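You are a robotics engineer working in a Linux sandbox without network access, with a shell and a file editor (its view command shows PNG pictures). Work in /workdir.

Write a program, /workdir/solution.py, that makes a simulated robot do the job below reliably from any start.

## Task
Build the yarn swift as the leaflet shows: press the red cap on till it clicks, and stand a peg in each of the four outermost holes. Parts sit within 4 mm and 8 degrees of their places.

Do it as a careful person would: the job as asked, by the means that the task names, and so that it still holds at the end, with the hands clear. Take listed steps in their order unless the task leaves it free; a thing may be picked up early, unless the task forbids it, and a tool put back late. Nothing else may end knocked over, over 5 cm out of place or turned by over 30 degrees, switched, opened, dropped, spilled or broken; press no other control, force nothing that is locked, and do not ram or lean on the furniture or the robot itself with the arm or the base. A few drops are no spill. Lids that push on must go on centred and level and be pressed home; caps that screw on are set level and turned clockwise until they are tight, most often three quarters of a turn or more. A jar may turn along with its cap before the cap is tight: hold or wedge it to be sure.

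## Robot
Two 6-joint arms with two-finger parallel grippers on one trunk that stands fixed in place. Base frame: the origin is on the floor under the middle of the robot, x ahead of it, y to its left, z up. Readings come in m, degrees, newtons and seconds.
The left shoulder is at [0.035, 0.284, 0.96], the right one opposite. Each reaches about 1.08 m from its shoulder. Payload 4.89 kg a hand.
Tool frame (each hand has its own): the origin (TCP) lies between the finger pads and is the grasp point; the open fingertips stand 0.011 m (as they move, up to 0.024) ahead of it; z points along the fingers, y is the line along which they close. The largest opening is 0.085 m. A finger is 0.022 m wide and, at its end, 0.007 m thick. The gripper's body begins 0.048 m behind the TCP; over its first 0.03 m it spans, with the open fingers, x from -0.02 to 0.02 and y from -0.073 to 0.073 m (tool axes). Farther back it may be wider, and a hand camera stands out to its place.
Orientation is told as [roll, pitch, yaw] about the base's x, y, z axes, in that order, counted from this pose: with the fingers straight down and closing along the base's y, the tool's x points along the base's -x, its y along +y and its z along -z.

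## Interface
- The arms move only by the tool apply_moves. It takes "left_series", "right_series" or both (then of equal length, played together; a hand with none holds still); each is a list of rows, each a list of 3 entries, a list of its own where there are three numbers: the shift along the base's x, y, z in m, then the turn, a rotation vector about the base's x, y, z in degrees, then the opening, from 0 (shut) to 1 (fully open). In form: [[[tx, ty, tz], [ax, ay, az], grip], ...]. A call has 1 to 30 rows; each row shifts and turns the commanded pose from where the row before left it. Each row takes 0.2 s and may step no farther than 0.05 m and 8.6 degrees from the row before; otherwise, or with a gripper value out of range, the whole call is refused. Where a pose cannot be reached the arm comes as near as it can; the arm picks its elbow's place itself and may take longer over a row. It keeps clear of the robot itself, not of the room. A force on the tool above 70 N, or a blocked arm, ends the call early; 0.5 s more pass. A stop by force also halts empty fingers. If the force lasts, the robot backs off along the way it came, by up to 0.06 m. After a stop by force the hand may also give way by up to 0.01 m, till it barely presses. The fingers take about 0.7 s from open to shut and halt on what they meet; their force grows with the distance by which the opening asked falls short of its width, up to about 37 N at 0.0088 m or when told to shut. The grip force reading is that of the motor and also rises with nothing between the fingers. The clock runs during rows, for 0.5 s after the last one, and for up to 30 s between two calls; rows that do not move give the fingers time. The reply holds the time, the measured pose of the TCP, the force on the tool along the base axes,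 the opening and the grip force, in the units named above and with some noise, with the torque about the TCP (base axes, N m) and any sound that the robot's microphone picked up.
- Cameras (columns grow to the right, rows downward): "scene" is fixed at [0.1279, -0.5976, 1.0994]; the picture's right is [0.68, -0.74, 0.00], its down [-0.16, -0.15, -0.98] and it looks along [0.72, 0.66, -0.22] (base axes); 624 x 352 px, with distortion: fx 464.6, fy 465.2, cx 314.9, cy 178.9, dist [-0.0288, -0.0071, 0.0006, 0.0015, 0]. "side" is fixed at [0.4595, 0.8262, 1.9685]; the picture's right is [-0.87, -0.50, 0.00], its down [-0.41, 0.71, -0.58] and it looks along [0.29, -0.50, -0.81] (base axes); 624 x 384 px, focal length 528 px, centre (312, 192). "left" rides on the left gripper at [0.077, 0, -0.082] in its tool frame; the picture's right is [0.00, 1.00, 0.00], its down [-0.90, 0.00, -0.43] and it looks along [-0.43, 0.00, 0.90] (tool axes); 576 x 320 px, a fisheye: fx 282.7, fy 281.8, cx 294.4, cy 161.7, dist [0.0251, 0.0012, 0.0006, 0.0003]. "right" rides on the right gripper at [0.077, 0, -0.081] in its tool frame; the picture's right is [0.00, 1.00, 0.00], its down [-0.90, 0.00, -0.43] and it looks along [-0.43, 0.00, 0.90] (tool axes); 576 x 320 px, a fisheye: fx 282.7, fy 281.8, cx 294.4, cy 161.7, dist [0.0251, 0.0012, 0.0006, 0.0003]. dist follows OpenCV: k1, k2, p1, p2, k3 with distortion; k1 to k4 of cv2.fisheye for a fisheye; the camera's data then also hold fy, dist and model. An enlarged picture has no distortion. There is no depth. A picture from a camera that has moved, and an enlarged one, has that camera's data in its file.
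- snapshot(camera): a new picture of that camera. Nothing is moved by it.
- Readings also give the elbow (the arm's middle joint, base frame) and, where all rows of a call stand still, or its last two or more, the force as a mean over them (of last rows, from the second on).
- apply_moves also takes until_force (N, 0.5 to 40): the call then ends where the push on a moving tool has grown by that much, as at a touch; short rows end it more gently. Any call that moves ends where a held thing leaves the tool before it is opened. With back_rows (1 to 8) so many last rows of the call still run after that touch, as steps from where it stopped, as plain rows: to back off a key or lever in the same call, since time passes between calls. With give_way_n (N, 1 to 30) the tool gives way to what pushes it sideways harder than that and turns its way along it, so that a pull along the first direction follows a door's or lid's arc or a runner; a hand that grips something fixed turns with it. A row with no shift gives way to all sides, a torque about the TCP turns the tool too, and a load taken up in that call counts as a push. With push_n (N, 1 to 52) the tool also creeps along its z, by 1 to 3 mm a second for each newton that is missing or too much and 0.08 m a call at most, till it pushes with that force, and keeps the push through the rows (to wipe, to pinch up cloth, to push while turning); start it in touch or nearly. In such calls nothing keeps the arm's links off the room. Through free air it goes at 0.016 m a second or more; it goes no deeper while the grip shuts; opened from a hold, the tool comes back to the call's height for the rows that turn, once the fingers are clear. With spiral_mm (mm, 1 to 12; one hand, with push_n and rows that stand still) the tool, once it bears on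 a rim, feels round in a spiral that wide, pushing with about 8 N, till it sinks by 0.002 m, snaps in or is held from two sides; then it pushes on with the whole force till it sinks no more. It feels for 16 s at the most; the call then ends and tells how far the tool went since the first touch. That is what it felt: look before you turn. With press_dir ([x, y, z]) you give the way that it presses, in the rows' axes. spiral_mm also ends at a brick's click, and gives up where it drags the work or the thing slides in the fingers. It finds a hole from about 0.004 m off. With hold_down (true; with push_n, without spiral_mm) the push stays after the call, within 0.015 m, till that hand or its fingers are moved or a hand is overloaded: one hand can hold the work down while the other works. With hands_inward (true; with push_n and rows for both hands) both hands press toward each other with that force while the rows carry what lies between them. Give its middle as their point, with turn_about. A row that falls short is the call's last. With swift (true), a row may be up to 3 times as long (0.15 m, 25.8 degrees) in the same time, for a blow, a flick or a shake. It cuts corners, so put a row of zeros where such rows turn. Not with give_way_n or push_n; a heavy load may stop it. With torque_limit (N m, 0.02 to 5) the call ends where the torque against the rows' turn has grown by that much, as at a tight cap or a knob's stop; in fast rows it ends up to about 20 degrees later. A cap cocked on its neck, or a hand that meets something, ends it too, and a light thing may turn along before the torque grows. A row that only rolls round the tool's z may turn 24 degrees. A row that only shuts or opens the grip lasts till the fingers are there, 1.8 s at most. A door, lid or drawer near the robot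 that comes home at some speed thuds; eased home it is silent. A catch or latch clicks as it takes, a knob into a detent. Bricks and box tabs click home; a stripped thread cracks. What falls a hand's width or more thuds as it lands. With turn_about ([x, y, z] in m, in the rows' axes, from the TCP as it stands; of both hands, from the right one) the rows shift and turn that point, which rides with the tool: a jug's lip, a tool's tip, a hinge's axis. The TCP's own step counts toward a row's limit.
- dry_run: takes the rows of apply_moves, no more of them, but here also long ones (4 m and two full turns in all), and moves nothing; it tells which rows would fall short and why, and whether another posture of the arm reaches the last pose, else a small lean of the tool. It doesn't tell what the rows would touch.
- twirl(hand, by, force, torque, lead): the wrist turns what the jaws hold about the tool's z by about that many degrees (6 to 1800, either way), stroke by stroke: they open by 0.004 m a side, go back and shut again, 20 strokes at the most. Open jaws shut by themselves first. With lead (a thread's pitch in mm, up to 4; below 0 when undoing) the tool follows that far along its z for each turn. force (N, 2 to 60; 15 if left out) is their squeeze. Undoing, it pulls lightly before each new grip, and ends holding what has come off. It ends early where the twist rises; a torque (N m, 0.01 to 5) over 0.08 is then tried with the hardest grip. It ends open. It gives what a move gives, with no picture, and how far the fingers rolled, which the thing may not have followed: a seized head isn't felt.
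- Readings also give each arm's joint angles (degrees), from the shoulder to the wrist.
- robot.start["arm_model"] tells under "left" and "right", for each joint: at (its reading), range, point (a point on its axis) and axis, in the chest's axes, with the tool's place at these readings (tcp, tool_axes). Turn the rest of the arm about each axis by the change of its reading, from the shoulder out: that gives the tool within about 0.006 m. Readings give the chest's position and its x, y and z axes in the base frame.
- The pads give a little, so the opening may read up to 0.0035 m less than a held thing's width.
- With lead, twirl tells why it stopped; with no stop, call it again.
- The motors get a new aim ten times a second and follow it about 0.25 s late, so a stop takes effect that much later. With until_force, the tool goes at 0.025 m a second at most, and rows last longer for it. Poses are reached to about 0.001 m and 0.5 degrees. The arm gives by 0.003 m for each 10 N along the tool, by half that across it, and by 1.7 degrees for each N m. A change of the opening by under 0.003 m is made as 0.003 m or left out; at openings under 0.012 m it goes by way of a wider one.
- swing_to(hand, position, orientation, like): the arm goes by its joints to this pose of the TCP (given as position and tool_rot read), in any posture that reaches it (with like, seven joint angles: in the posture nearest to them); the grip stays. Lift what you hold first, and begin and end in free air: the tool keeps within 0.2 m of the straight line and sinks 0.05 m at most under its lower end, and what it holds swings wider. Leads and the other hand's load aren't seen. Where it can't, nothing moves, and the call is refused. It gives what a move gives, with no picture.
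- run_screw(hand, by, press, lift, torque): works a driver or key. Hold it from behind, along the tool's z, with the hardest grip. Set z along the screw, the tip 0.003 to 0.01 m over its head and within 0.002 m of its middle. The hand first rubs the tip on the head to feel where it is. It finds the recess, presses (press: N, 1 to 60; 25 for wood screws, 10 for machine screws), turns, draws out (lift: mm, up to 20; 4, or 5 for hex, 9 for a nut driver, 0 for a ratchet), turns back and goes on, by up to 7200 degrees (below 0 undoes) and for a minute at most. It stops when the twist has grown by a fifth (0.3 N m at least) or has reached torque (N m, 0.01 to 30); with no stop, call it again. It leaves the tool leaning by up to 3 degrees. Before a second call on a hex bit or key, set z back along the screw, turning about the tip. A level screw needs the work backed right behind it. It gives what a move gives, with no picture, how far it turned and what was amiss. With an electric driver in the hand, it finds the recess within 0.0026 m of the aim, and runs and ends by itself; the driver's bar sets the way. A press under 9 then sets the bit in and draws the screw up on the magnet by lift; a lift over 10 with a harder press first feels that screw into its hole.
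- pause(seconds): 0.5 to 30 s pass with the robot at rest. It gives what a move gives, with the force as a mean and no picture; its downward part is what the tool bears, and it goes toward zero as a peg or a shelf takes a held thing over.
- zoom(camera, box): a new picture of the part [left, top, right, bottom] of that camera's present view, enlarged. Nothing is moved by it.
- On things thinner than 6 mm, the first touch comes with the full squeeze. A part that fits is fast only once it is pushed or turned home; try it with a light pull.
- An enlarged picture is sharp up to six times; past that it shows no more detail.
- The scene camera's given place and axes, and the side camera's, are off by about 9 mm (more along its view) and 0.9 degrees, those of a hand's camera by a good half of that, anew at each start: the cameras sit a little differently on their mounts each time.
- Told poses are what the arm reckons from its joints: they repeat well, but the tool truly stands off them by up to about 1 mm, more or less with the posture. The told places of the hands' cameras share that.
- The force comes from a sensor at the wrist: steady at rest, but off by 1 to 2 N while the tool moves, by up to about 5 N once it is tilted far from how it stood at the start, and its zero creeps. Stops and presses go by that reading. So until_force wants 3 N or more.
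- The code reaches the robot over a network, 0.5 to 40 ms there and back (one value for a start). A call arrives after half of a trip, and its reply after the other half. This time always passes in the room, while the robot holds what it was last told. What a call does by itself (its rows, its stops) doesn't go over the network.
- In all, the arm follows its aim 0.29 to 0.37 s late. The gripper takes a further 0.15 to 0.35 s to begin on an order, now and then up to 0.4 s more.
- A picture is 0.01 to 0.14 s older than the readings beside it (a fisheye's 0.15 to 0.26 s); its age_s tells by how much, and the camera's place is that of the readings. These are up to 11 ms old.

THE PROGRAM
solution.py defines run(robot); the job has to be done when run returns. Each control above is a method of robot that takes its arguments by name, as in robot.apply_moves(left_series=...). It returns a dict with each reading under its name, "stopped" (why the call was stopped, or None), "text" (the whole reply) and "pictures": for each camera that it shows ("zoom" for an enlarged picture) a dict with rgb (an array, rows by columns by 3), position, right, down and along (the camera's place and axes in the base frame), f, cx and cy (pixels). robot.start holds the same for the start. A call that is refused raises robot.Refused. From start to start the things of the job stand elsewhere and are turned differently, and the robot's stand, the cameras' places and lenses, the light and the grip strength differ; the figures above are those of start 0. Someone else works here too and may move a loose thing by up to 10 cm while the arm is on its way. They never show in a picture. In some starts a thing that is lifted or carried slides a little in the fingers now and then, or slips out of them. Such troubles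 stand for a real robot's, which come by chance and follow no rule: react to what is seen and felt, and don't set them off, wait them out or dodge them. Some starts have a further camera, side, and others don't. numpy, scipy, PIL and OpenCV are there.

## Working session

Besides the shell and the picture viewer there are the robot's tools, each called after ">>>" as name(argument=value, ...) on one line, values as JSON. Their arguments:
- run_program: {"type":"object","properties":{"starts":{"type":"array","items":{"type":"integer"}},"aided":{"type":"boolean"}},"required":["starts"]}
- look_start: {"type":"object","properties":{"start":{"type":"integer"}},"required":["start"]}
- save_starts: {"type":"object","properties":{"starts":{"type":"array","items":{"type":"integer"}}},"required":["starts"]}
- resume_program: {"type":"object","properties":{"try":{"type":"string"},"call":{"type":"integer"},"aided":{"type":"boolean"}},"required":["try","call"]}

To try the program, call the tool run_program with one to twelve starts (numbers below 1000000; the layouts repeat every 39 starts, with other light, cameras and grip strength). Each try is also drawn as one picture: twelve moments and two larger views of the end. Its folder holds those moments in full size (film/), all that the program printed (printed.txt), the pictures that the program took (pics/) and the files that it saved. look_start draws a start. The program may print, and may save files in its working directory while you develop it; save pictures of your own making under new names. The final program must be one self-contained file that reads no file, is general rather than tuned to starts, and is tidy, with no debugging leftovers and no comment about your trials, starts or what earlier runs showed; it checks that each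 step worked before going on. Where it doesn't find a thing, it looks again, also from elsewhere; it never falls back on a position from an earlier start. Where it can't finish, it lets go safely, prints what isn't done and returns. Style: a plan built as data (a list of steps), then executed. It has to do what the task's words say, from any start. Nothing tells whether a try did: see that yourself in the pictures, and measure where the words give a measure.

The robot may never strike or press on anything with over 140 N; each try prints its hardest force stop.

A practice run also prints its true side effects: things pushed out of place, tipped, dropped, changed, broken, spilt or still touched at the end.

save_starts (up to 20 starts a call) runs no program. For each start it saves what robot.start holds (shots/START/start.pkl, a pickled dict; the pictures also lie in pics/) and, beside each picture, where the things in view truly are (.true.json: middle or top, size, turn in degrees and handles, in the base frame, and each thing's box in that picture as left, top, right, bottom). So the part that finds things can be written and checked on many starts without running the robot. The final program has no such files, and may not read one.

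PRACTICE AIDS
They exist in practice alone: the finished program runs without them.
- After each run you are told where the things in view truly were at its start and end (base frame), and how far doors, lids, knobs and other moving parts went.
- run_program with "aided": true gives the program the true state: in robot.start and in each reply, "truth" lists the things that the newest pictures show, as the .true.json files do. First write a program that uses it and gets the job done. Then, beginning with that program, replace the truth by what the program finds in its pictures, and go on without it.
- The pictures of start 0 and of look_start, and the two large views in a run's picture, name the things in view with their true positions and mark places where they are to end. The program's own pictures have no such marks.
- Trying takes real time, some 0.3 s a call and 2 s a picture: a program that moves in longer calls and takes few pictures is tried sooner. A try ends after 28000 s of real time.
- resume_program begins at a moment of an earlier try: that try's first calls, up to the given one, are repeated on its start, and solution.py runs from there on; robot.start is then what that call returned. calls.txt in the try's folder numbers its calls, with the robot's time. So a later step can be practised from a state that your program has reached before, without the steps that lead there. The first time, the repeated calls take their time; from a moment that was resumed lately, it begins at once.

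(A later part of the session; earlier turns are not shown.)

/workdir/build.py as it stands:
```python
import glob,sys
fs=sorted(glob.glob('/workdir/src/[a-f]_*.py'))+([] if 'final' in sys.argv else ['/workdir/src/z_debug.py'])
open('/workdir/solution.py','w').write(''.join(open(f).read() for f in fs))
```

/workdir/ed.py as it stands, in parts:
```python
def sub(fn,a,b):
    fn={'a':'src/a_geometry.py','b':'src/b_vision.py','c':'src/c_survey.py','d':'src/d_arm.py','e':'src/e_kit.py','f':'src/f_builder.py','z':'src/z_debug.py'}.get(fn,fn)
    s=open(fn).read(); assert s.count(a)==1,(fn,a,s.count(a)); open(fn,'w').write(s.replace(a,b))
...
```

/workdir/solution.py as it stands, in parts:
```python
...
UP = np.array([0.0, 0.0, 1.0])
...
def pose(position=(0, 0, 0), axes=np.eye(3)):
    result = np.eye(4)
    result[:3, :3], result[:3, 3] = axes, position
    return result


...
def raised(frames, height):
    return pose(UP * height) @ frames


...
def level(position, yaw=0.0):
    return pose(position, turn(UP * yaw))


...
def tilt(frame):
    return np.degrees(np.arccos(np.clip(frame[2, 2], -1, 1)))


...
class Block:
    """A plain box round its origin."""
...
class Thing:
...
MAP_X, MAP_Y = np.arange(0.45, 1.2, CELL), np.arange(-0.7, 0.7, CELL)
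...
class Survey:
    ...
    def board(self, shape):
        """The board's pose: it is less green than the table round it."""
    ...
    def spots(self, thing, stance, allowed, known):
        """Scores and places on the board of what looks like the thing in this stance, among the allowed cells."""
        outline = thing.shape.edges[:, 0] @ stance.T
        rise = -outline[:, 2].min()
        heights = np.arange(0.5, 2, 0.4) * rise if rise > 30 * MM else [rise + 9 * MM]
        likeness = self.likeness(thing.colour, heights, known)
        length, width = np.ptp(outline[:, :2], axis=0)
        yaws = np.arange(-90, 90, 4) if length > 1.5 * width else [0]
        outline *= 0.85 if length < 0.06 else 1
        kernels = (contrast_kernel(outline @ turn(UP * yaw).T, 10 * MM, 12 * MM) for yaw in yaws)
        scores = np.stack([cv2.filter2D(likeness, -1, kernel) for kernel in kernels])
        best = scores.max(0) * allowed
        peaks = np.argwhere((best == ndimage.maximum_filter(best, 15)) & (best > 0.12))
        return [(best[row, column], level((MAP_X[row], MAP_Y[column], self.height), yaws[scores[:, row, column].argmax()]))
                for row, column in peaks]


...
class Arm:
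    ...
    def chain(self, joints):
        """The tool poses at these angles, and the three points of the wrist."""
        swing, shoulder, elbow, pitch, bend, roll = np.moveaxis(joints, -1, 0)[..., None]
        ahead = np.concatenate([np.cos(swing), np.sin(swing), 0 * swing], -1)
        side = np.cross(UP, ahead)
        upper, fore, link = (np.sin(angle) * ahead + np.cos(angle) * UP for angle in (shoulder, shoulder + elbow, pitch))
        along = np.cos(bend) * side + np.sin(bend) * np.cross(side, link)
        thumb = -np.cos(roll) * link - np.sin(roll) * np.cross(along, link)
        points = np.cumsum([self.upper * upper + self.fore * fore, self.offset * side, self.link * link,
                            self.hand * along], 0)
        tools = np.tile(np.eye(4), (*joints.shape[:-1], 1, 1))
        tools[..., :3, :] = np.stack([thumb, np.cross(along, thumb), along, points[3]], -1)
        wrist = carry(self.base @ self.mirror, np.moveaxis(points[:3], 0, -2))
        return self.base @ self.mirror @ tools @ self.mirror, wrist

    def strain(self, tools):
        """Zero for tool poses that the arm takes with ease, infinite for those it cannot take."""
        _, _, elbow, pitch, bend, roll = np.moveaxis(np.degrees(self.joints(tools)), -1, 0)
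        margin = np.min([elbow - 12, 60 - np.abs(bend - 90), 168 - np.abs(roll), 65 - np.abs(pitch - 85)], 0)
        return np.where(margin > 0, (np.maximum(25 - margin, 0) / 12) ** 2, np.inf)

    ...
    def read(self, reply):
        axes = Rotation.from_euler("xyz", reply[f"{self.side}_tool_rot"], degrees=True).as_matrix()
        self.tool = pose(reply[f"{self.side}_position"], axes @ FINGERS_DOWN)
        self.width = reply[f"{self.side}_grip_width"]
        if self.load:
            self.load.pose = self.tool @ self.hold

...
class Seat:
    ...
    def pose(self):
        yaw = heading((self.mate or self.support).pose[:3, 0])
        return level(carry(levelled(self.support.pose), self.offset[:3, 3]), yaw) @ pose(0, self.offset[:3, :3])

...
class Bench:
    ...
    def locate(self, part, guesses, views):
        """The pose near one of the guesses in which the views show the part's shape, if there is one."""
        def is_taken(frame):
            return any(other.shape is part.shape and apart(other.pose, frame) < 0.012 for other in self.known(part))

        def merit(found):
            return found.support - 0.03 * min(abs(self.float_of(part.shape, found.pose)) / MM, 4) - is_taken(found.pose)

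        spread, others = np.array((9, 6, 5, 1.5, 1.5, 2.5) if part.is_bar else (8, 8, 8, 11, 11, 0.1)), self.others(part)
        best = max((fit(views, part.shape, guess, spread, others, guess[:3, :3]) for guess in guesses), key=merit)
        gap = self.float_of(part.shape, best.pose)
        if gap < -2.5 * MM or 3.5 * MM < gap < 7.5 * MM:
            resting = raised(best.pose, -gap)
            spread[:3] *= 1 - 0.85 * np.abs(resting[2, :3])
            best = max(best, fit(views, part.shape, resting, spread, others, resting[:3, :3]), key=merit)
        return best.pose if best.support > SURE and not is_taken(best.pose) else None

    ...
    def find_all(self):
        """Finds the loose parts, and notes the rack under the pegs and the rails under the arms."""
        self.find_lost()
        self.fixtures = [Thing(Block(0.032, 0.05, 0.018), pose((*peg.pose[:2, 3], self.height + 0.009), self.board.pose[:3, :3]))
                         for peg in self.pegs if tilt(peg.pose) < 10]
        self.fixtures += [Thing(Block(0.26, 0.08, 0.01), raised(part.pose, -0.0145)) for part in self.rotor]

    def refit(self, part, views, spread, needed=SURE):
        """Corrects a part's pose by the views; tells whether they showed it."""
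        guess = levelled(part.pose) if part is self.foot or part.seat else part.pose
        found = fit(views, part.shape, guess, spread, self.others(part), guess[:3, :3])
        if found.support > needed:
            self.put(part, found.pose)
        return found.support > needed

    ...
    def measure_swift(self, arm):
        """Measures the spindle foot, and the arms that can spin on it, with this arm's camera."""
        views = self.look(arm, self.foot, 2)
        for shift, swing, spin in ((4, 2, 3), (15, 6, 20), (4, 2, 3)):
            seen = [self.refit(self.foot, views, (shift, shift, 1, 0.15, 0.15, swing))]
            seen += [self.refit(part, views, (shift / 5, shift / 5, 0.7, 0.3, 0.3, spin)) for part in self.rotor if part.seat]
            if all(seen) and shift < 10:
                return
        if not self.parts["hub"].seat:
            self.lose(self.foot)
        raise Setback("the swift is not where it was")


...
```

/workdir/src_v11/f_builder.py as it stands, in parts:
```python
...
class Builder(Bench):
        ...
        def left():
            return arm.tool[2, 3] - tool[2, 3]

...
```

```bash
cd /workdir; sed -n 401,760p src/f_builder.py; cat src/z_debug.py; cat hack_drop.py
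```

```text
                    costs += self.posture_costs(arm, part, part.pose, part.pose @ grasps, 0.08) / 5
                    usable = np.flatnonzero(np.isfinite(costs))
                    gaps = arm.gaps(part.pose @ grasps[usable], self.obstacles(part), part.span + SPARE)
                    costs[usable[gaps.min(1) < 5 * MM]] = np.inf
            cost, index = self.roomiest(arm, part, part.pose, part.pose @ grasps, costs)
            if cost < best.cost:
                best = Way(cost, arm, part, part.seat, grasps[index])
        return best

    def hover(self, way):
        """Brings the open fingers over the grasp."""
        way.arm.open_to(way.part.span + SPARE)
        self.travel(way.arm, raised(way.part.pose @ way.grasp, self.lift_for(way.part, way.part.pose)))

    def close_on(self, way):
        arm, part = way.arm, way.part
        tool, self.inspected = part.pose @ way.grasp, False
        above = raised(tool, self.lift_for(part, part.pose) - 0.01)
        if apart(arm.tool, above) > 0.02:
            self.hover(way)
        touched = arm.follow(straight(arm.aim, above, 0.005) + straight(above, tool, 0.005), until_force=TOUCH + 1)
        if touched and apart(arm.tool, tool) > 2 * MM:
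            raise Setback(f"the fingers met something on their way to the {part.name}")
        arm.open_to(0)
        if abs(arm.width - part.span + MM) > 3.5 * MM:
            raise Setback(f"the fingers did not close on the {part.name}")

    def pick(self, way):
        arm, part, planned = way.arm, way.part, way.part.pose
        self.hover(way)
        self.confirm(arm, part)
        if apart(planned, part.pose) > 8 * MM:
            raise Setback(f"the {part.name} has moved")
        self.close_on(way)
        arm.load, arm.hold = part, inverse(way.grasp)
        arm.rise(self.lift_for(part, part.pose))

    def check_hold(self, arm, seat):
        """Measures how the part lies in the fingers and, in the same picture, where its support is."""
        part, sight = arm.load, arm.sight(arm.tool)
        entry = seat.pose[:3, 3] + UP * (seat.depth - part.shape.height / 2 - 0.015)
        points = np.r_[carry(part.pose, sight.edges(part, [])[0][:, 0]), [entry]]
        views = [arm.close_up(points[np.linalg.norm(points - sight.eye, axis=1) > 0.075], 0.012)]
        firm, slid = (fit(views, part.shape, part.pose, spread, self.others(), arm.tool[:3, :3])
                      for spread in ((0.8, 0.5, 0.8, 0.3, 1, 0.3), (6, 0.7, 6, 1, 8, 1)))
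        found = slid if slid.support > firm.support + 0.1 else firm
        if found.support < SURE:
            raise Setback(f"the {part.name} is not to be made out in the fingers")
        part.pose, arm.hold = found.pose, inverse(arm.tool) @ found.pose
        if seat.support is self.foot:
            self.refit(self.foot, views, (1.5, 1.5, 0.5, 0.05, 0.05, 0.15))
        elif seat.support is not self.board:
            self.refit(seat.support, views, (1.2, 1.2, 0.5, 0.1, 0.1, 0.6))

    def line_up(self, arm, seat, height):
        """Holds the part over the seat and measures it in the fingers; returns the tool pose that seats it."""
        part = arm.load
        for _ in range(3):
            twist = self.best_twist(arm, seat)
            if twist is None:
                raise Setback(f"the {part.name} lies badly in the fingers")
            self.travel(arm, raised(seat.pose @ twist @ inverse(arm.hold), height))
            before = part.pose
            self.check_hold(arm, seat)
            if apart(before, part.pose) < 3 * MM and np.linalg.norm(turn_between(before, part.pose)) < 3:
                break
        return seat.pose @ twist @ inverse(arm.hold)

    def slide(self, arm, seat, tool, force):
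        """Lowers the held part, slowly wherever it enters something, until it is home or caught; returns the height left."""
        left = arm.aim[2, 3] - tool[2, 3]
        heights = np.r_[0:0.033:1.5 * MM, 0.033:seat.depth - 8 * MM:5 * MM]
        heights = np.r_[heights, heights[-1] + 1.5 * MM:left:1.5 * MM]
        arm.follow([raised(arm.aim, height - left) for height in heights[heights < left - MM][::-1]], until_force=force)
        return arm.tool[2, 3] - tool[2, 3]

    def thread(self, arm, seat, tool):
        """Slides the held part down the spindle, feeling round where a nudge does not free it; tells whether it got home."""
        for _ in range(4):
            caught = self.slide(arm, seat, tool, TOUCH)
            if caught > NEARLY and self.slide(arm, seat, tool, NUDGE) > max(caught - 3 * MM, NEARLY):
                arm.follow([arm.aim], push_n=NUDGE, spiral_mm=2, press_dir=[0, 0, -1])
            left = arm.tool[2, 3] - tool[2, 3]
            if left < NEARLY:
                if apart(arm.tool, easy := raised(tool, max(left, 0))) > 1.5 * MM:
                    arm.move(easy)
                return True
            if left > caught - 1.5 * MM:
                break
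        return False

    def plug(self, arm, seat, tool):
        """Feels the held peg into its hole, very lightly, for the arm under it is a long lever on the cap."""
        for shift in (0 * UP, *1.3 * MM * spokes(6)):
            if shift.any():
                arm.move(raised(pose(shift) @ tool, seat.depth + 4 * MM), 0.003)
            arm.move(raised(pose(shift) @ tool, 2 * MM), 1.2 * MM, until_force=FEATHER)
            if arm.tool[2, 3] - tool[2, 3] < NEARLY:
                return True
            arm.move(raised(arm.aim, tool[2, 3] + seat.depth + 2 * MM - arm.aim[2, 3]), 0.003)
        return False

    def set_down(self, arm, seat, tool):
        arm.move(raised(tool, -MM), 1.5 * MM, until_force=TOUCH)
        return arm.tool[2, 3] - tool[2, 3] < NEARLY + MM

    def place(self, arm, seat):
        """Takes the held part over the seat, lowers it in and lets go."""
        on_board = seat.support is self.board
        lower = self.set_down if on_board else self.thread if seat.support is self.foot else self.plug
        height = seat.depth + HOVER + 0.03 * on_board
        for attempt in range(3):
            if attempt and not on_board:
                self.measure_swift(arm)
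            tool = self.line_up(arm, seat, height)
            blocked = arm.move(raised(tool, seat.depth + 4 * MM), 0.003, until_force=TOUCH)
            if not blocked and lower(arm, seat, tool):
                part, arm.load = arm.load, None
                return self.let_go(arm, part)
            arm.rise(tool[2, 3] + height - arm.aim[2, 3])
        raise Setback(f"the {arm.load.name} does not go into its seat")

    def let_go(self, arm, part):
        arm.open_to(part.span + SPARE)
        arm.rise(min(self.lift_for(part, part.pose), 0.08))
        arm.follow([arm.aim] * 2)

    def check_seat(self, arm, part, seat):
        """Looks at a part and notes whether it sits in this seat of the swift."""
        if part is self.cap and self.cap_has_clicked():
            part.seat = seat
            return
        part.seat = None
        self.confirm(arm, part, seat.pose)
        if seat.support is not self.board:
            if not seat.holds(part):
                self.measure_swift(arm)
            part.seat = seat if seat.holds(part) else None

    def transfer(self, way):
        if way.seat.support is not self.board:
            self.measure_swift(way.arm)
        self.pick(way)
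        self.place(way.arm, way.seat)
        self.check_seat(way.arm, way.part, way.seat)

    def swing_rotor(self, angle):
        """Grips the lower arm and leads it round the spindle by this angle."""
        way, part = self.best_swing(angle), self.rotor[0]
        if not way.arm:
            raise Setback("there is no way to swing the arms")
        self.measure_swift(way.arm)
        self.hover(way)
        self.close_on(way)
        swings = np.linspace(0, angle, 2 + int(abs(angle) / 2))[1:]
        way.arm.follow([part.pose @ level(0, swing) @ way.grasp for swing in swings], until_force=NUDGE)
        self.put(part, way.arm.tool @ inverse(way.grasp))
        self.let_go(way.arm, part)
        self.measure_swift(way.arm)

    def make_room(self, candidates, seat):
        """Swings the arms aside if it is they that keep the hand from the candidates; tells whether it did."""
        for angle in (30, -30, 45, -45) if self.rotor[0].seat else ():
            with self.imagining_swing(angle):
                helps = self.next_way(candidates, seat).arm
            if helps and self.best_swing(angle).arm:
                self.swing_rotor(angle)
                return True
        return False

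    def bring(self, candidates, seat):
        """Takes one of the candidates to the seat, or a step nearer to it."""
        for part in candidates:
            if part.pose is None:
                self.follow_up(part, [seat.pose, raised(seat.pose, min(part.shape.height, TENON))])
        self.find_lost()
        for part in candidates:
            if seat.holds(part):
                part.seat = seat
                return
        way = self.next_way(candidates, seat)
        if not way.arm and self.make_room(candidates, seat):
            way = self.next_way(candidates, seat)
        if not way.arm:
            self.lose(candidates[0])
            raise Setback(f"there is no way to grip the {candidates[0].name}")
        self.transfer(way)

    def stack(self, name):
        part, (height, yaw, mate) = self.parts[name], STACK[name]
        depth = SPINDLE.height - height * MM + part.shape.height / 2
        self.bring([part], Seat(self.foot, level(UP * height * MM, yaw), depth, self.parts.get(mate)))

    def stand_peg(self, _number):
        self.bring([peg for peg in self.pegs if not peg.seat], self.free_holes()[0])

    def best_press(self):
        """The hand, and its pose from the cap's middle, that set an edge of the shut fingertips on the cap."""
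        turns = list(product(range(-60, 61, 15), (0, 10, 20, 30)))
        presses = np.array([pose(UP * CAP.height / 2, tool_axes(*angles)) @ pose((-0.01, 0, -fingertip_reach(0)))
                            for angles in turns])
        tools = pose(self.cap.pose[:3, 3]) @ presses
        costs = np.array([np.maximum(arm.strain(tools), arm.strain(raised(tools, 0.05))) + (np.array(turns)[:, 1] / 20) ** 2
                          + 0.3 * np.abs(arm.joints(tools) - arm.joints(arm.tool)).sum(1)
                          + np.where(arm.gaps(tools, self.obstacles(self.cap), MM).min(1) > 6 * MM, 0, np.inf)
                          for arm in self.arms])
        if not np.isfinite(costs.min()):
            raise Setback("there is no way to press the cap")
        hand, index = np.unravel_index(costs.argmin(), costs.shape)
        return self.arms[hand], presses[index]

    def press_cap(self):
        """Presses on the cap, harder each time, until it is heard to click."""
        (arm, press), self.inspected = self.best_press(), False
        arm.open_to(self.cap.span + SPARE)
        self.travel(arm, raised(pose(self.cap.pose[:3, 3]) @ press, 0.04))
        self.check_seat(arm, self.cap, self.cap.seat)
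        if not self.cap.seat:
            raise Setback("the cap is not on the spindle")
        tool = pose(self.cap.pose[:3, 3]) @ press
        self.travel(arm, raised(tool, 0.03))
        arm.open_to(0)
        if arm.move(raised(tool, 5 * MM), 0.004, until_force=TOUCH):
            raise Setback("the fingers met something on their way to the cap")
        for force in PRESSES:
            if not self.cap_has_clicked():
                arm.move(raised(tool, -0.02), 1.5 * MM, until_force=force)
        arm.rise(0.05)
        arm.open_to(self.cap.span + SPARE)

    def align_rotor(self, _tolerance):
        self.swing_rotor(-self.rotor_turn())

    def inspect(self):
        arm = self.nearest_arm(self.foot)
        self.measure_swift(arm)
        for peg in self.pegs:
            self.check_seat(arm, peg, peg.seat)
        self.inspected = True

    def park(self):
        for arm in self.arms:
            self.travel(arm, arm.home)

    def put_down(self, arm):
        """Sets the held part down by touch: on a free place if the hand can get to one, else where it is."""
        part = arm.load
        for rest in self.rests(part):
            twist = self.best_twist(arm, rest)
            if rest.support is self.board and twist is not None:
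                with suppress(Setback):
                    self.travel(arm, raised(rest.pose @ twist @ inverse(arm.hold), 0.04))
                    break
        with suppress(Setback):
            arm.move(raised(arm.aim, self.height - part.outline()[:, 2].min() - 0.01), 0.002, until_force=TOUCH)

    def recover(self, thorough):
        """After a setback: leaves both hands empty and clear of the table, and if need be checks the loose parts."""
        for arm in self.arms:
            if arm.load:
                if arm.width > arm.load.span - 6 * MM:
                    self.put_down(arm)
                self.lose(arm.load)
                arm.load = None
            with suppress(Setback):
                if arm.grip == 0:
                    arm.open_to(arm.width + SPARE)
                if arm.tool[2, 3] < self.height + 0.2:
                    arm.rise(0.06)
        for part in self.loose() if thorough else ():
            with suppress(Setback):
                self.confirm(self.nearest_arm(part), part)

    def knows_board(self):
        return self.board.pose is not None

    def knows_foot(self):
        return self.foot.pose is not None

    def knows_parts(self):
        return bool(self.fixtures)

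    def is_stacked(self, name):
        return self.parts[name].seat is not None

    def cap_has_clicked(self):
        return re.findall("snap|click|pop", " ".join(self.sounds))[-1:] in (["snap"], ["click"])

    def peg_stands(self, number):
        return sum(peg.seat is not None for peg in self.pegs) >= number

    def rotor_turn(self):
        return wrapped(heading(self.rotor[0].pose[:3, 0]) - heading(self.foot.pose[:3, 0]), 180)

    def rotor_is_aligned(self, tolerance):
        return self.is_stacked("lower arm") and abs(self.rotor_turn()) < tolerance

    def is_inspected(self):
        return self.inspected

    def hands_are_clear(self):
        return all(apart(arm.tool, arm.home) < 0.02 for arm in self.arms)


# ---------------------------------------------------------------- the plan

@dataclass(frozen=True)
class Step:
    aim: str
    action: Callable
    is_done: Callable
    details: tuple = ()


PLAN = [
    Step("look over the table", Builder.survey, Builder.knows_board),
    Step("find the spindle foot", Builder.find_foot, Builder.knows_foot),
    Step("find the loose parts", Builder.find_all, Builder.knows_parts),
    Step("slot the cross foot into the spindle foot", Builder.stack, Builder.is_stacked, ("cross foot",)),
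    Step("slide the hub on", Builder.stack, Builder.is_stacked, ("hub",)),
    Step("lay the first arm on, notch up", Builder.stack, Builder.is_stacked, ("lower arm",)),
    Step("slot the second arm into it", Builder.stack, Builder.is_stacked, ("upper arm",)),
    Step("slide the collar on", Builder.stack, Builder.is_stacked, ("collar",)),
    Step("set the cap on", Builder.stack, Builder.is_stacked, ("cap",)),
    Step("press the cap till it clicks", Builder.press_cap, Builder.cap_has_clicked),
    Step("bring the arms near the feet", Builder.align_rotor, Builder.rotor_is_aligned, (15,)),
    *(Step(f"stand peg {number}", Builder.stand_peg, Builder.peg_stands, (number,)) for number in (1, 2, 3, 4)),
    Step("leave the arms over the feet", Builder.align_rotor, Builder.rotor_is_aligned, (4,)),
    Step("look over the finished swift", Builder.inspect, Builder.is_inspected),
    Step("take the hands away", Builder.park, Builder.hands_are_clear),
]
MOST_ATTEMPTS = 8


def run(robot):
    """Always works on the first step that is not done, so that a step which comes undone is done again."""
    builder, attempts = Builder(robot), Counter()
    while open_steps := [step for step in PLAN if not step.is_done(builder, *step.details)]:
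        step = open_steps[0]
        attempts[step] += 1
        if attempts[step] > MOST_ATTEMPTS:
            with suppress(Setback, robot.Refused):
                builder.park()
            print("Not done: " + "; ".join(step.aim for step in open_steps))
            return
        try:
            step.action(builder, *step.details)
        except (Setback, robot.Refused) as setback:
            print(f"{step.aim}: {setback}")
            builder.recover(thorough=attempts[step] % 3 == 0)
    print("The yarn swift is built.")


# ================= DEV ONLY =================
import pickle as _pk, time as _time, traceback as _tb
np.set_printoptions(precision=2, suppress=True, linewidth=200)
class _D: depth=0; f=None; fits=[]; npic=0; t=0; truth=[]; b=None; ncall=0; t0=_time.time()
def _log(*a):
    _D.f.write(f"[{_D.t:6.1f} #{_D.ncall}] "+" ".join(str(x) for x in a)+"\n"); _D.f.flush()
def _show(T): return f"{T[:3,3]*1e3} yaw {heading(T[:3,0]):.1f} tilt {tilt(T):.1f}"
def _tool(T): return f"{T[:3,3]*1e3} y{heading(np.cross(T[:3,1],UP)):.0f} l{np.degrees(np.arccos(np.clip(-T[2,2],-1,1)))*(1 if T[2,0]<0 else -1):.0f}"
_SH={id(v):k for k,v in list(globals().items()) if isinstance(v,(Bar,Round,Block,Pads))}
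class _Proxy:
    def __init__(s,r): s._r=r; s.start=r.start; s.Refused=r.Refused
    def __getattr__(s,k):
        f=getattr(s._r,k)
        def g(**kw):
            _D.ncall+=1
            try: r=f(**kw)
            except s.Refused as e: _log('REFUSED',k,e); raise
            _D.t=r.get('time',_D.t)
            if r.get('truth'): _D.truth=r['truth']
            for p in r.get('pictures',{}).values(): _D.npic+=1; p['n']=_D.ncall
            if k=='apply_moves':
                h='left' if 'left_series' in kw else 'right'
                extra=[l for l in r['text'].split('\n') if not l.startswith(('time','left','right','chest','truth'))]
                if r['stopped'] or extra or 'until_force' in kw or len(kw[h+'_series'])==1:
                    _log('   move',h,len(kw[h+'_series']),{a:b for a,b in kw.items() if 'series' not in a},np.array(r[h+'_position'])*1e3,'F',r[h+'_contact_force'],'T',r[h+'_wrist_torque'],'w',r[h+'_grip_width'],[e.replace('the force on the tool changed by as much as was asked; the commanded pose now lies on the row\'s line, as far along as the tool got','TOUCH') for e in extra])
            return r
        return g
def _vmeta(v): return dict(lens={k:x for k,x in v.lens.items() if k!='rgb'},mount=v.mount.copy(),tool=v._tool,width=v._width,load=v.load and (_SH[id(v.load.shape)],v.load.pose))
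_vi=View.__init__
def _vinit(s,p,m,t,w,l): _vi(s,p,m,t,w,l); s._tool=t; s._width=w
View.__init__=_vinit
_fit=fit
def fit(views,shape,guess,spread,others=(),axes=np.eye(3)):
    t=_time.time(); _D.depth+=1
    try: r=_fit(views,shape,guess,spread,others,axes)
    finally: _D.depth-=1
    if _D.depth or shape is PADS: return r
    tr=''
    if _D.truth:
        c=r.pose[:3,3]+(UP*.039 if shape is SPINDLE_FOOT else 0)
        n=min(_D.truth,key=lambda x:np.linalg.norm(c-x['centre'])); tr=f"| {n['name']} err {(c-n['centre'])*1e3} yaw {n['yaw']} tilt {n['tilt']}"
    _log(f"   fit{len(_D.fits)}",_SH[id(shape)],[v.lens['n'] for v in views],f"sup {r.support:.2f}",_show(r.pose),'d',(r.pose[:3,3]-guess[:3,3])@axes*1e3,turn_between(guess,r.pose)@axes,tr,f"{_time.time()-t:.1f}s")
    _D.fits.append(dict(views=[_vmeta(v) for v in views],shape=_SH[id(shape)],guess=guess,spread=spread,axes=axes,pose=r.pose,support=r.support,
        others=[(_SH.get(id(o.shape),(o.shape.length,o.shape.width,o.shape.height)),o.pose) for o in others]))
    return r
_cal=calibrate
def calibrate(views):
    s=_cal(views); _log('CAL',s,views[0].mount[:3,3]*1e3,turn_between(np.eye(4),views[0].mount)); return s
def _wrap(name,fmt):
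    f=getattr(Builder,name); owner=Builder if name in Builder.__dict__ else Bench
    def g(s,*a,**k):
        _D.b=s; _log(name.upper(),fmt(s,*a,**k))
        try: r=f(s,*a,**k)
        except Setback as e: _log('  !!',name,e); raise
        if isinstance(r,(bool,np.bool_)): _log('  ->',name,r)
        return r
    setattr(owner,name,g)
_wrap('transfer',lambda s,w:f"{w.part.name} {w.arm.side} cost {w.cost:.1f} pick {_tool(w.part.pose@w.grasp)} seat {w.seat.pose[:3,3]*1e3} real {_time.time()-_D.t0:.0f}")
_wrap('find',lambda s,p:p.name); _wrap('survey',lambda s:''); _wrap('recover',lambda s,thorough:thorough); _wrap('pick',lambda s,w:''); _wrap('place',lambda s,a,w:''); _wrap('put_down',lambda s,a:'')
for _n in ('thread','plug','set_down'): _wrap(_n,lambda s,a,seat,tool:_tool(tool))
_wrap('measure_swift',lambda s,a:a.side); _wrap('follow_up',lambda s,p,g:p.name+' '+_show(g[0])); _wrap('confirm',lambda s,a,p,*g:p.name)
_wrap('check_seat',lambda s,a,p,seat:_show(seat.pose))
for _n in ('press_cap','inspect'): _wrap(_n,lambda s:'')
_wrap('swing_rotor',lambda s,a:a)
PLAN=[Step(s.aim,getattr(Builder,s.action.__name__) if s.action.__name__ in ('press_cap','inspect','survey') else s.action,s.is_done,s.details) for s in PLAN]
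_run=run
def run(robot):
    _D.f=open('debug.txt','w')
    try: _run(_Proxy(robot))
    except Exception: print(_tb.format_exc()[-1500:]); _log(_tb.format_exc())
    finally:
        if _D.b:
            for p in _D.b.parts.values(): _log('END',p.name,p.seat is not None,None if p.pose is None else _show(p.pose))
        _log('real',_time.time()-_D.t0); _pk.dump(_D.fits,open('fits.pkl','wb'))

# ---- DEV: forced drops
_rng=np.random.default_rng(0); _todo=[]; _follow=Arm.follow
def _f2(s,tools,**o):
    if not _D.__dict__.get('seeded'):
        _D.seeded=1; global _rng
        _rng=np.random.default_rng(int(s.lens['rgb'].sum())+SEED)
        _todo.extend([str(_rng.choice(NAMES)),'peg']); _D.skip=_rng.integers(4); _log('WILL DROP',_todo,_D.skip)
    key=s.load and (s.load.name if s.load.shape is not PEG else 'peg')
    if key in _todo and not o and apart(tools[0],tools[-1])>.08 and np.linalg.norm((tools[0]-tools[-1])[:2,3])>.05:
        if key=='peg' and _D.skip: _D.skip-=1
        else:
            _todo.remove(key); n=max(1,int(_rng.uniform(0,.8)*len(tools))); p=s.load
            if n>1: _follow(s,tools[:n-1])
            s.load=None; s.grip=(p.span+.006)/FULL_OPENING; _follow(s,tools[n-1:n+1]); _log('DROPPED',p.name,s.tool[:3,3]*1e3)
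            s.grip=0; s.load=p; _follow(s,[s.aim]); raise Setback('forced drop')
    return _follow(s,tools,**o)
Arm.follow=_f2
```

```bash
cd /workdir; python3 build.py final; awk 'length>120{print FILENAME": "FNR": "length}' src/[a-f]*.py; python3 - <<'E'
import ast,re
s=open('solution.py').read()
t=ast.parse(s)
names=set()
for n in ast.walk(t):
    if isinstance(n,(ast.FunctionDef,ast.ClassDef)): names.add(n.name)
    if isinstance(n,ast.Assign):
        for x in n.targets:
            for y in ast.walk(x):
                if isinstance(y,ast.Name): names.add(y.id)
                if isinstance(y,ast.Attribute): names.add(y.attr)
    if isinstance(n,(ast.Import,ast.ImportFrom)):
        for a in n.names: names.add(a.asname or a.name)
for n in sorted(names):
    if len(re.findall(r'\b'+re.escape(n)+r'\b',s))<2: print('unused',n)
E
ls runs | tail -5; cat ed.py; cat ctx.sh
```

```text
src/c_survey.py: 91: 123
src/d_arm.py: 68: 121
src/f_builder.py: 170: 121
src/f_builder.py: 228: 129
src/f_builder.py: 256: 126
src/f_builder.py: 470: 125
src/f_builder.py: 478: 125
src/f_builder.py: 603: 124
unused run
019_start93
019_start94
019_start95
019_start96
019_start97
def sub(fn,a,b):
    fn={'a':'src/a_geometry.py','b':'src/b_vision.py','c':'src/c_survey.py','d':'src/d_arm.py','e':'src/e_kit.py','f':'src/f_builder.py','z':'src/z_debug.py'}.get(fn,fn)
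    s=open(fn).read(); assert s.count(a)==1,(fn,a,s.count(a)); open(fn,'w').write(s.replace(a,b))
def swap(fn,first,after,new):
    """replace from `first` up to (not including) `after`"""
    fn={'a':'src/a_geometry.py','b':'src/b_vision.py','c':'src/c_survey.py','d':'src/d_arm.py','e':'src/e_kit.py','f':'src/f_builder.py','z':'src/z_debug.py'}.get(fn,fn)
    s=open(fn).read(); assert s.count(first)==1,(first,s.count(first)); a=s.index(first); b=s.index(after,a+1) if after else len(s); open(fn,'w').write(s[:a]+new+s[b:])
#!/bin/bash
# ctx.sh run pattern before after
grep -B${3:-4} -A${4:-1} -E "$2" runs/$1/debug.txt | grep -v "!! transfer" | sed -e 's/  */ /g' -e "s/'until_force'/uf/; s/, 'spiral_mm': 3, 'press_dir': \[0, 0, -1\]//; s/the commanded pose is now the measured one//; s/stopped in row/stop/" | cut -c1-${5:-230}
```

View /workdir/start0/pics/000_scene.png

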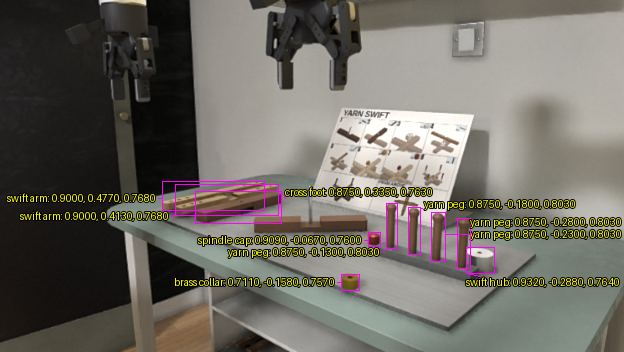

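```bash
cd /workdir; cp -r src src_v19; python3 - <<'E'
from ed import *
sub('c',"""        return [(best[row, column], level((MAP_X[row], MAP_Y[column], self.height), yaws[scores[:, row, column].argmax()]))
                for row, column in peaks]
""","""        headings = np.take(yaws, scores.argmax(0))
        return [(best[row, column], level((MAP_X[row], MAP_Y[column], self.height), headings[row, column]))
                for row, column in peaks]
""")
sub('d',"""        upper, fore, link = (np.sin(angle) * ahead + np.cos(angle) * UP for angle in (shoulder, shoulder + elbow, pitch))
""","""        upper, fore, link = (np.sin(slope) * ahead + np.cos(slope) * UP
                             for slope in (shoulder, shoulder + elbow, pitch))
""")
sub('f',"""        spread, others = np.array((9, 6, 5, 1.5, 1.5, 2.5) if part.is_bar else (8, 8, 8, 11, 11, 0.1)), self.others(part)
""","""        spread = np.array((9, 6, 5, 1.5, 1.5, 2.5) if part.is_bar else (8, 8, 8, 11, 11, 0.1))
        others = self.others(part)
""")
sub('f',"""        self.fixtures = [Thing(Block(0.032, 0.05, 0.018), pose((*peg.pose[:2, 3], self.height + 0.009), self.board.pose[:3, :3]))
                         for peg in self.pegs if tilt(peg.pose) < 10]
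""","""        rack, axes = Block(0.032, 0.05, 0.018), self.board.pose[:3, :3]
        self.fixtures = [Thing(rack, pose((*peg.pose[:2, 3], self.height + rack.height / 2), axes))
                         for peg in self.pegs if tilt(peg.pose) < 10]
""")
sub('f',"""            seen += [self.refit(part, views, (shift / 5, shift / 5, 0.7, 0.3, 0.3, spin)) for part in self.rotor if part.seat]
""","""            seen += [self.refit(part, views, (shift / 5, shift / 5, 0.7, 0.3, 0.3, spin))
                     for part in self.rotor if part.seat]
""")
sub('f','''"""Lowers the held part, slowly wherever it enters something, until it is home or caught; returns the height left."""''','''"""Lowers the held part, slowly where it enters something, till it is home or caught; returns the way left."""''')
sub('f','''"""Slides the held part down the spindle, feeling round where a nudge does not free it; tells whether it got home."""''','''"""Slides the held part down the spindle, feeling round if a nudge does not free it; tells if it got home."""''')
sub('f',"""        costs = np.array([np.maximum(arm.strain(tools), arm.strain(raised(tools, 0.05))) + (np.array(turns)[:, 1] / 20) ** 2
""","""        costs = np.array([np.maximum(arm.strain(tools), arm.strain(raised(tools, 0.05))) + (turns[:, 1] / 20) ** 2
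""")
sub('f',"""        turns = list(product(range(-60, 61, 15), (0, 10, 20, 30)))
""","""        turns = np.array(list(product(range(-60, 61, 15), (0, 10, 20, 30))))
""")
E
awk 'length>120{print FILENAME": "FNR": "length}' src/[a-f]*.py; python3 build.py; python3 -c "import ast;ast.parse(open('solution.py').read())"
```

```text
(no output)
```

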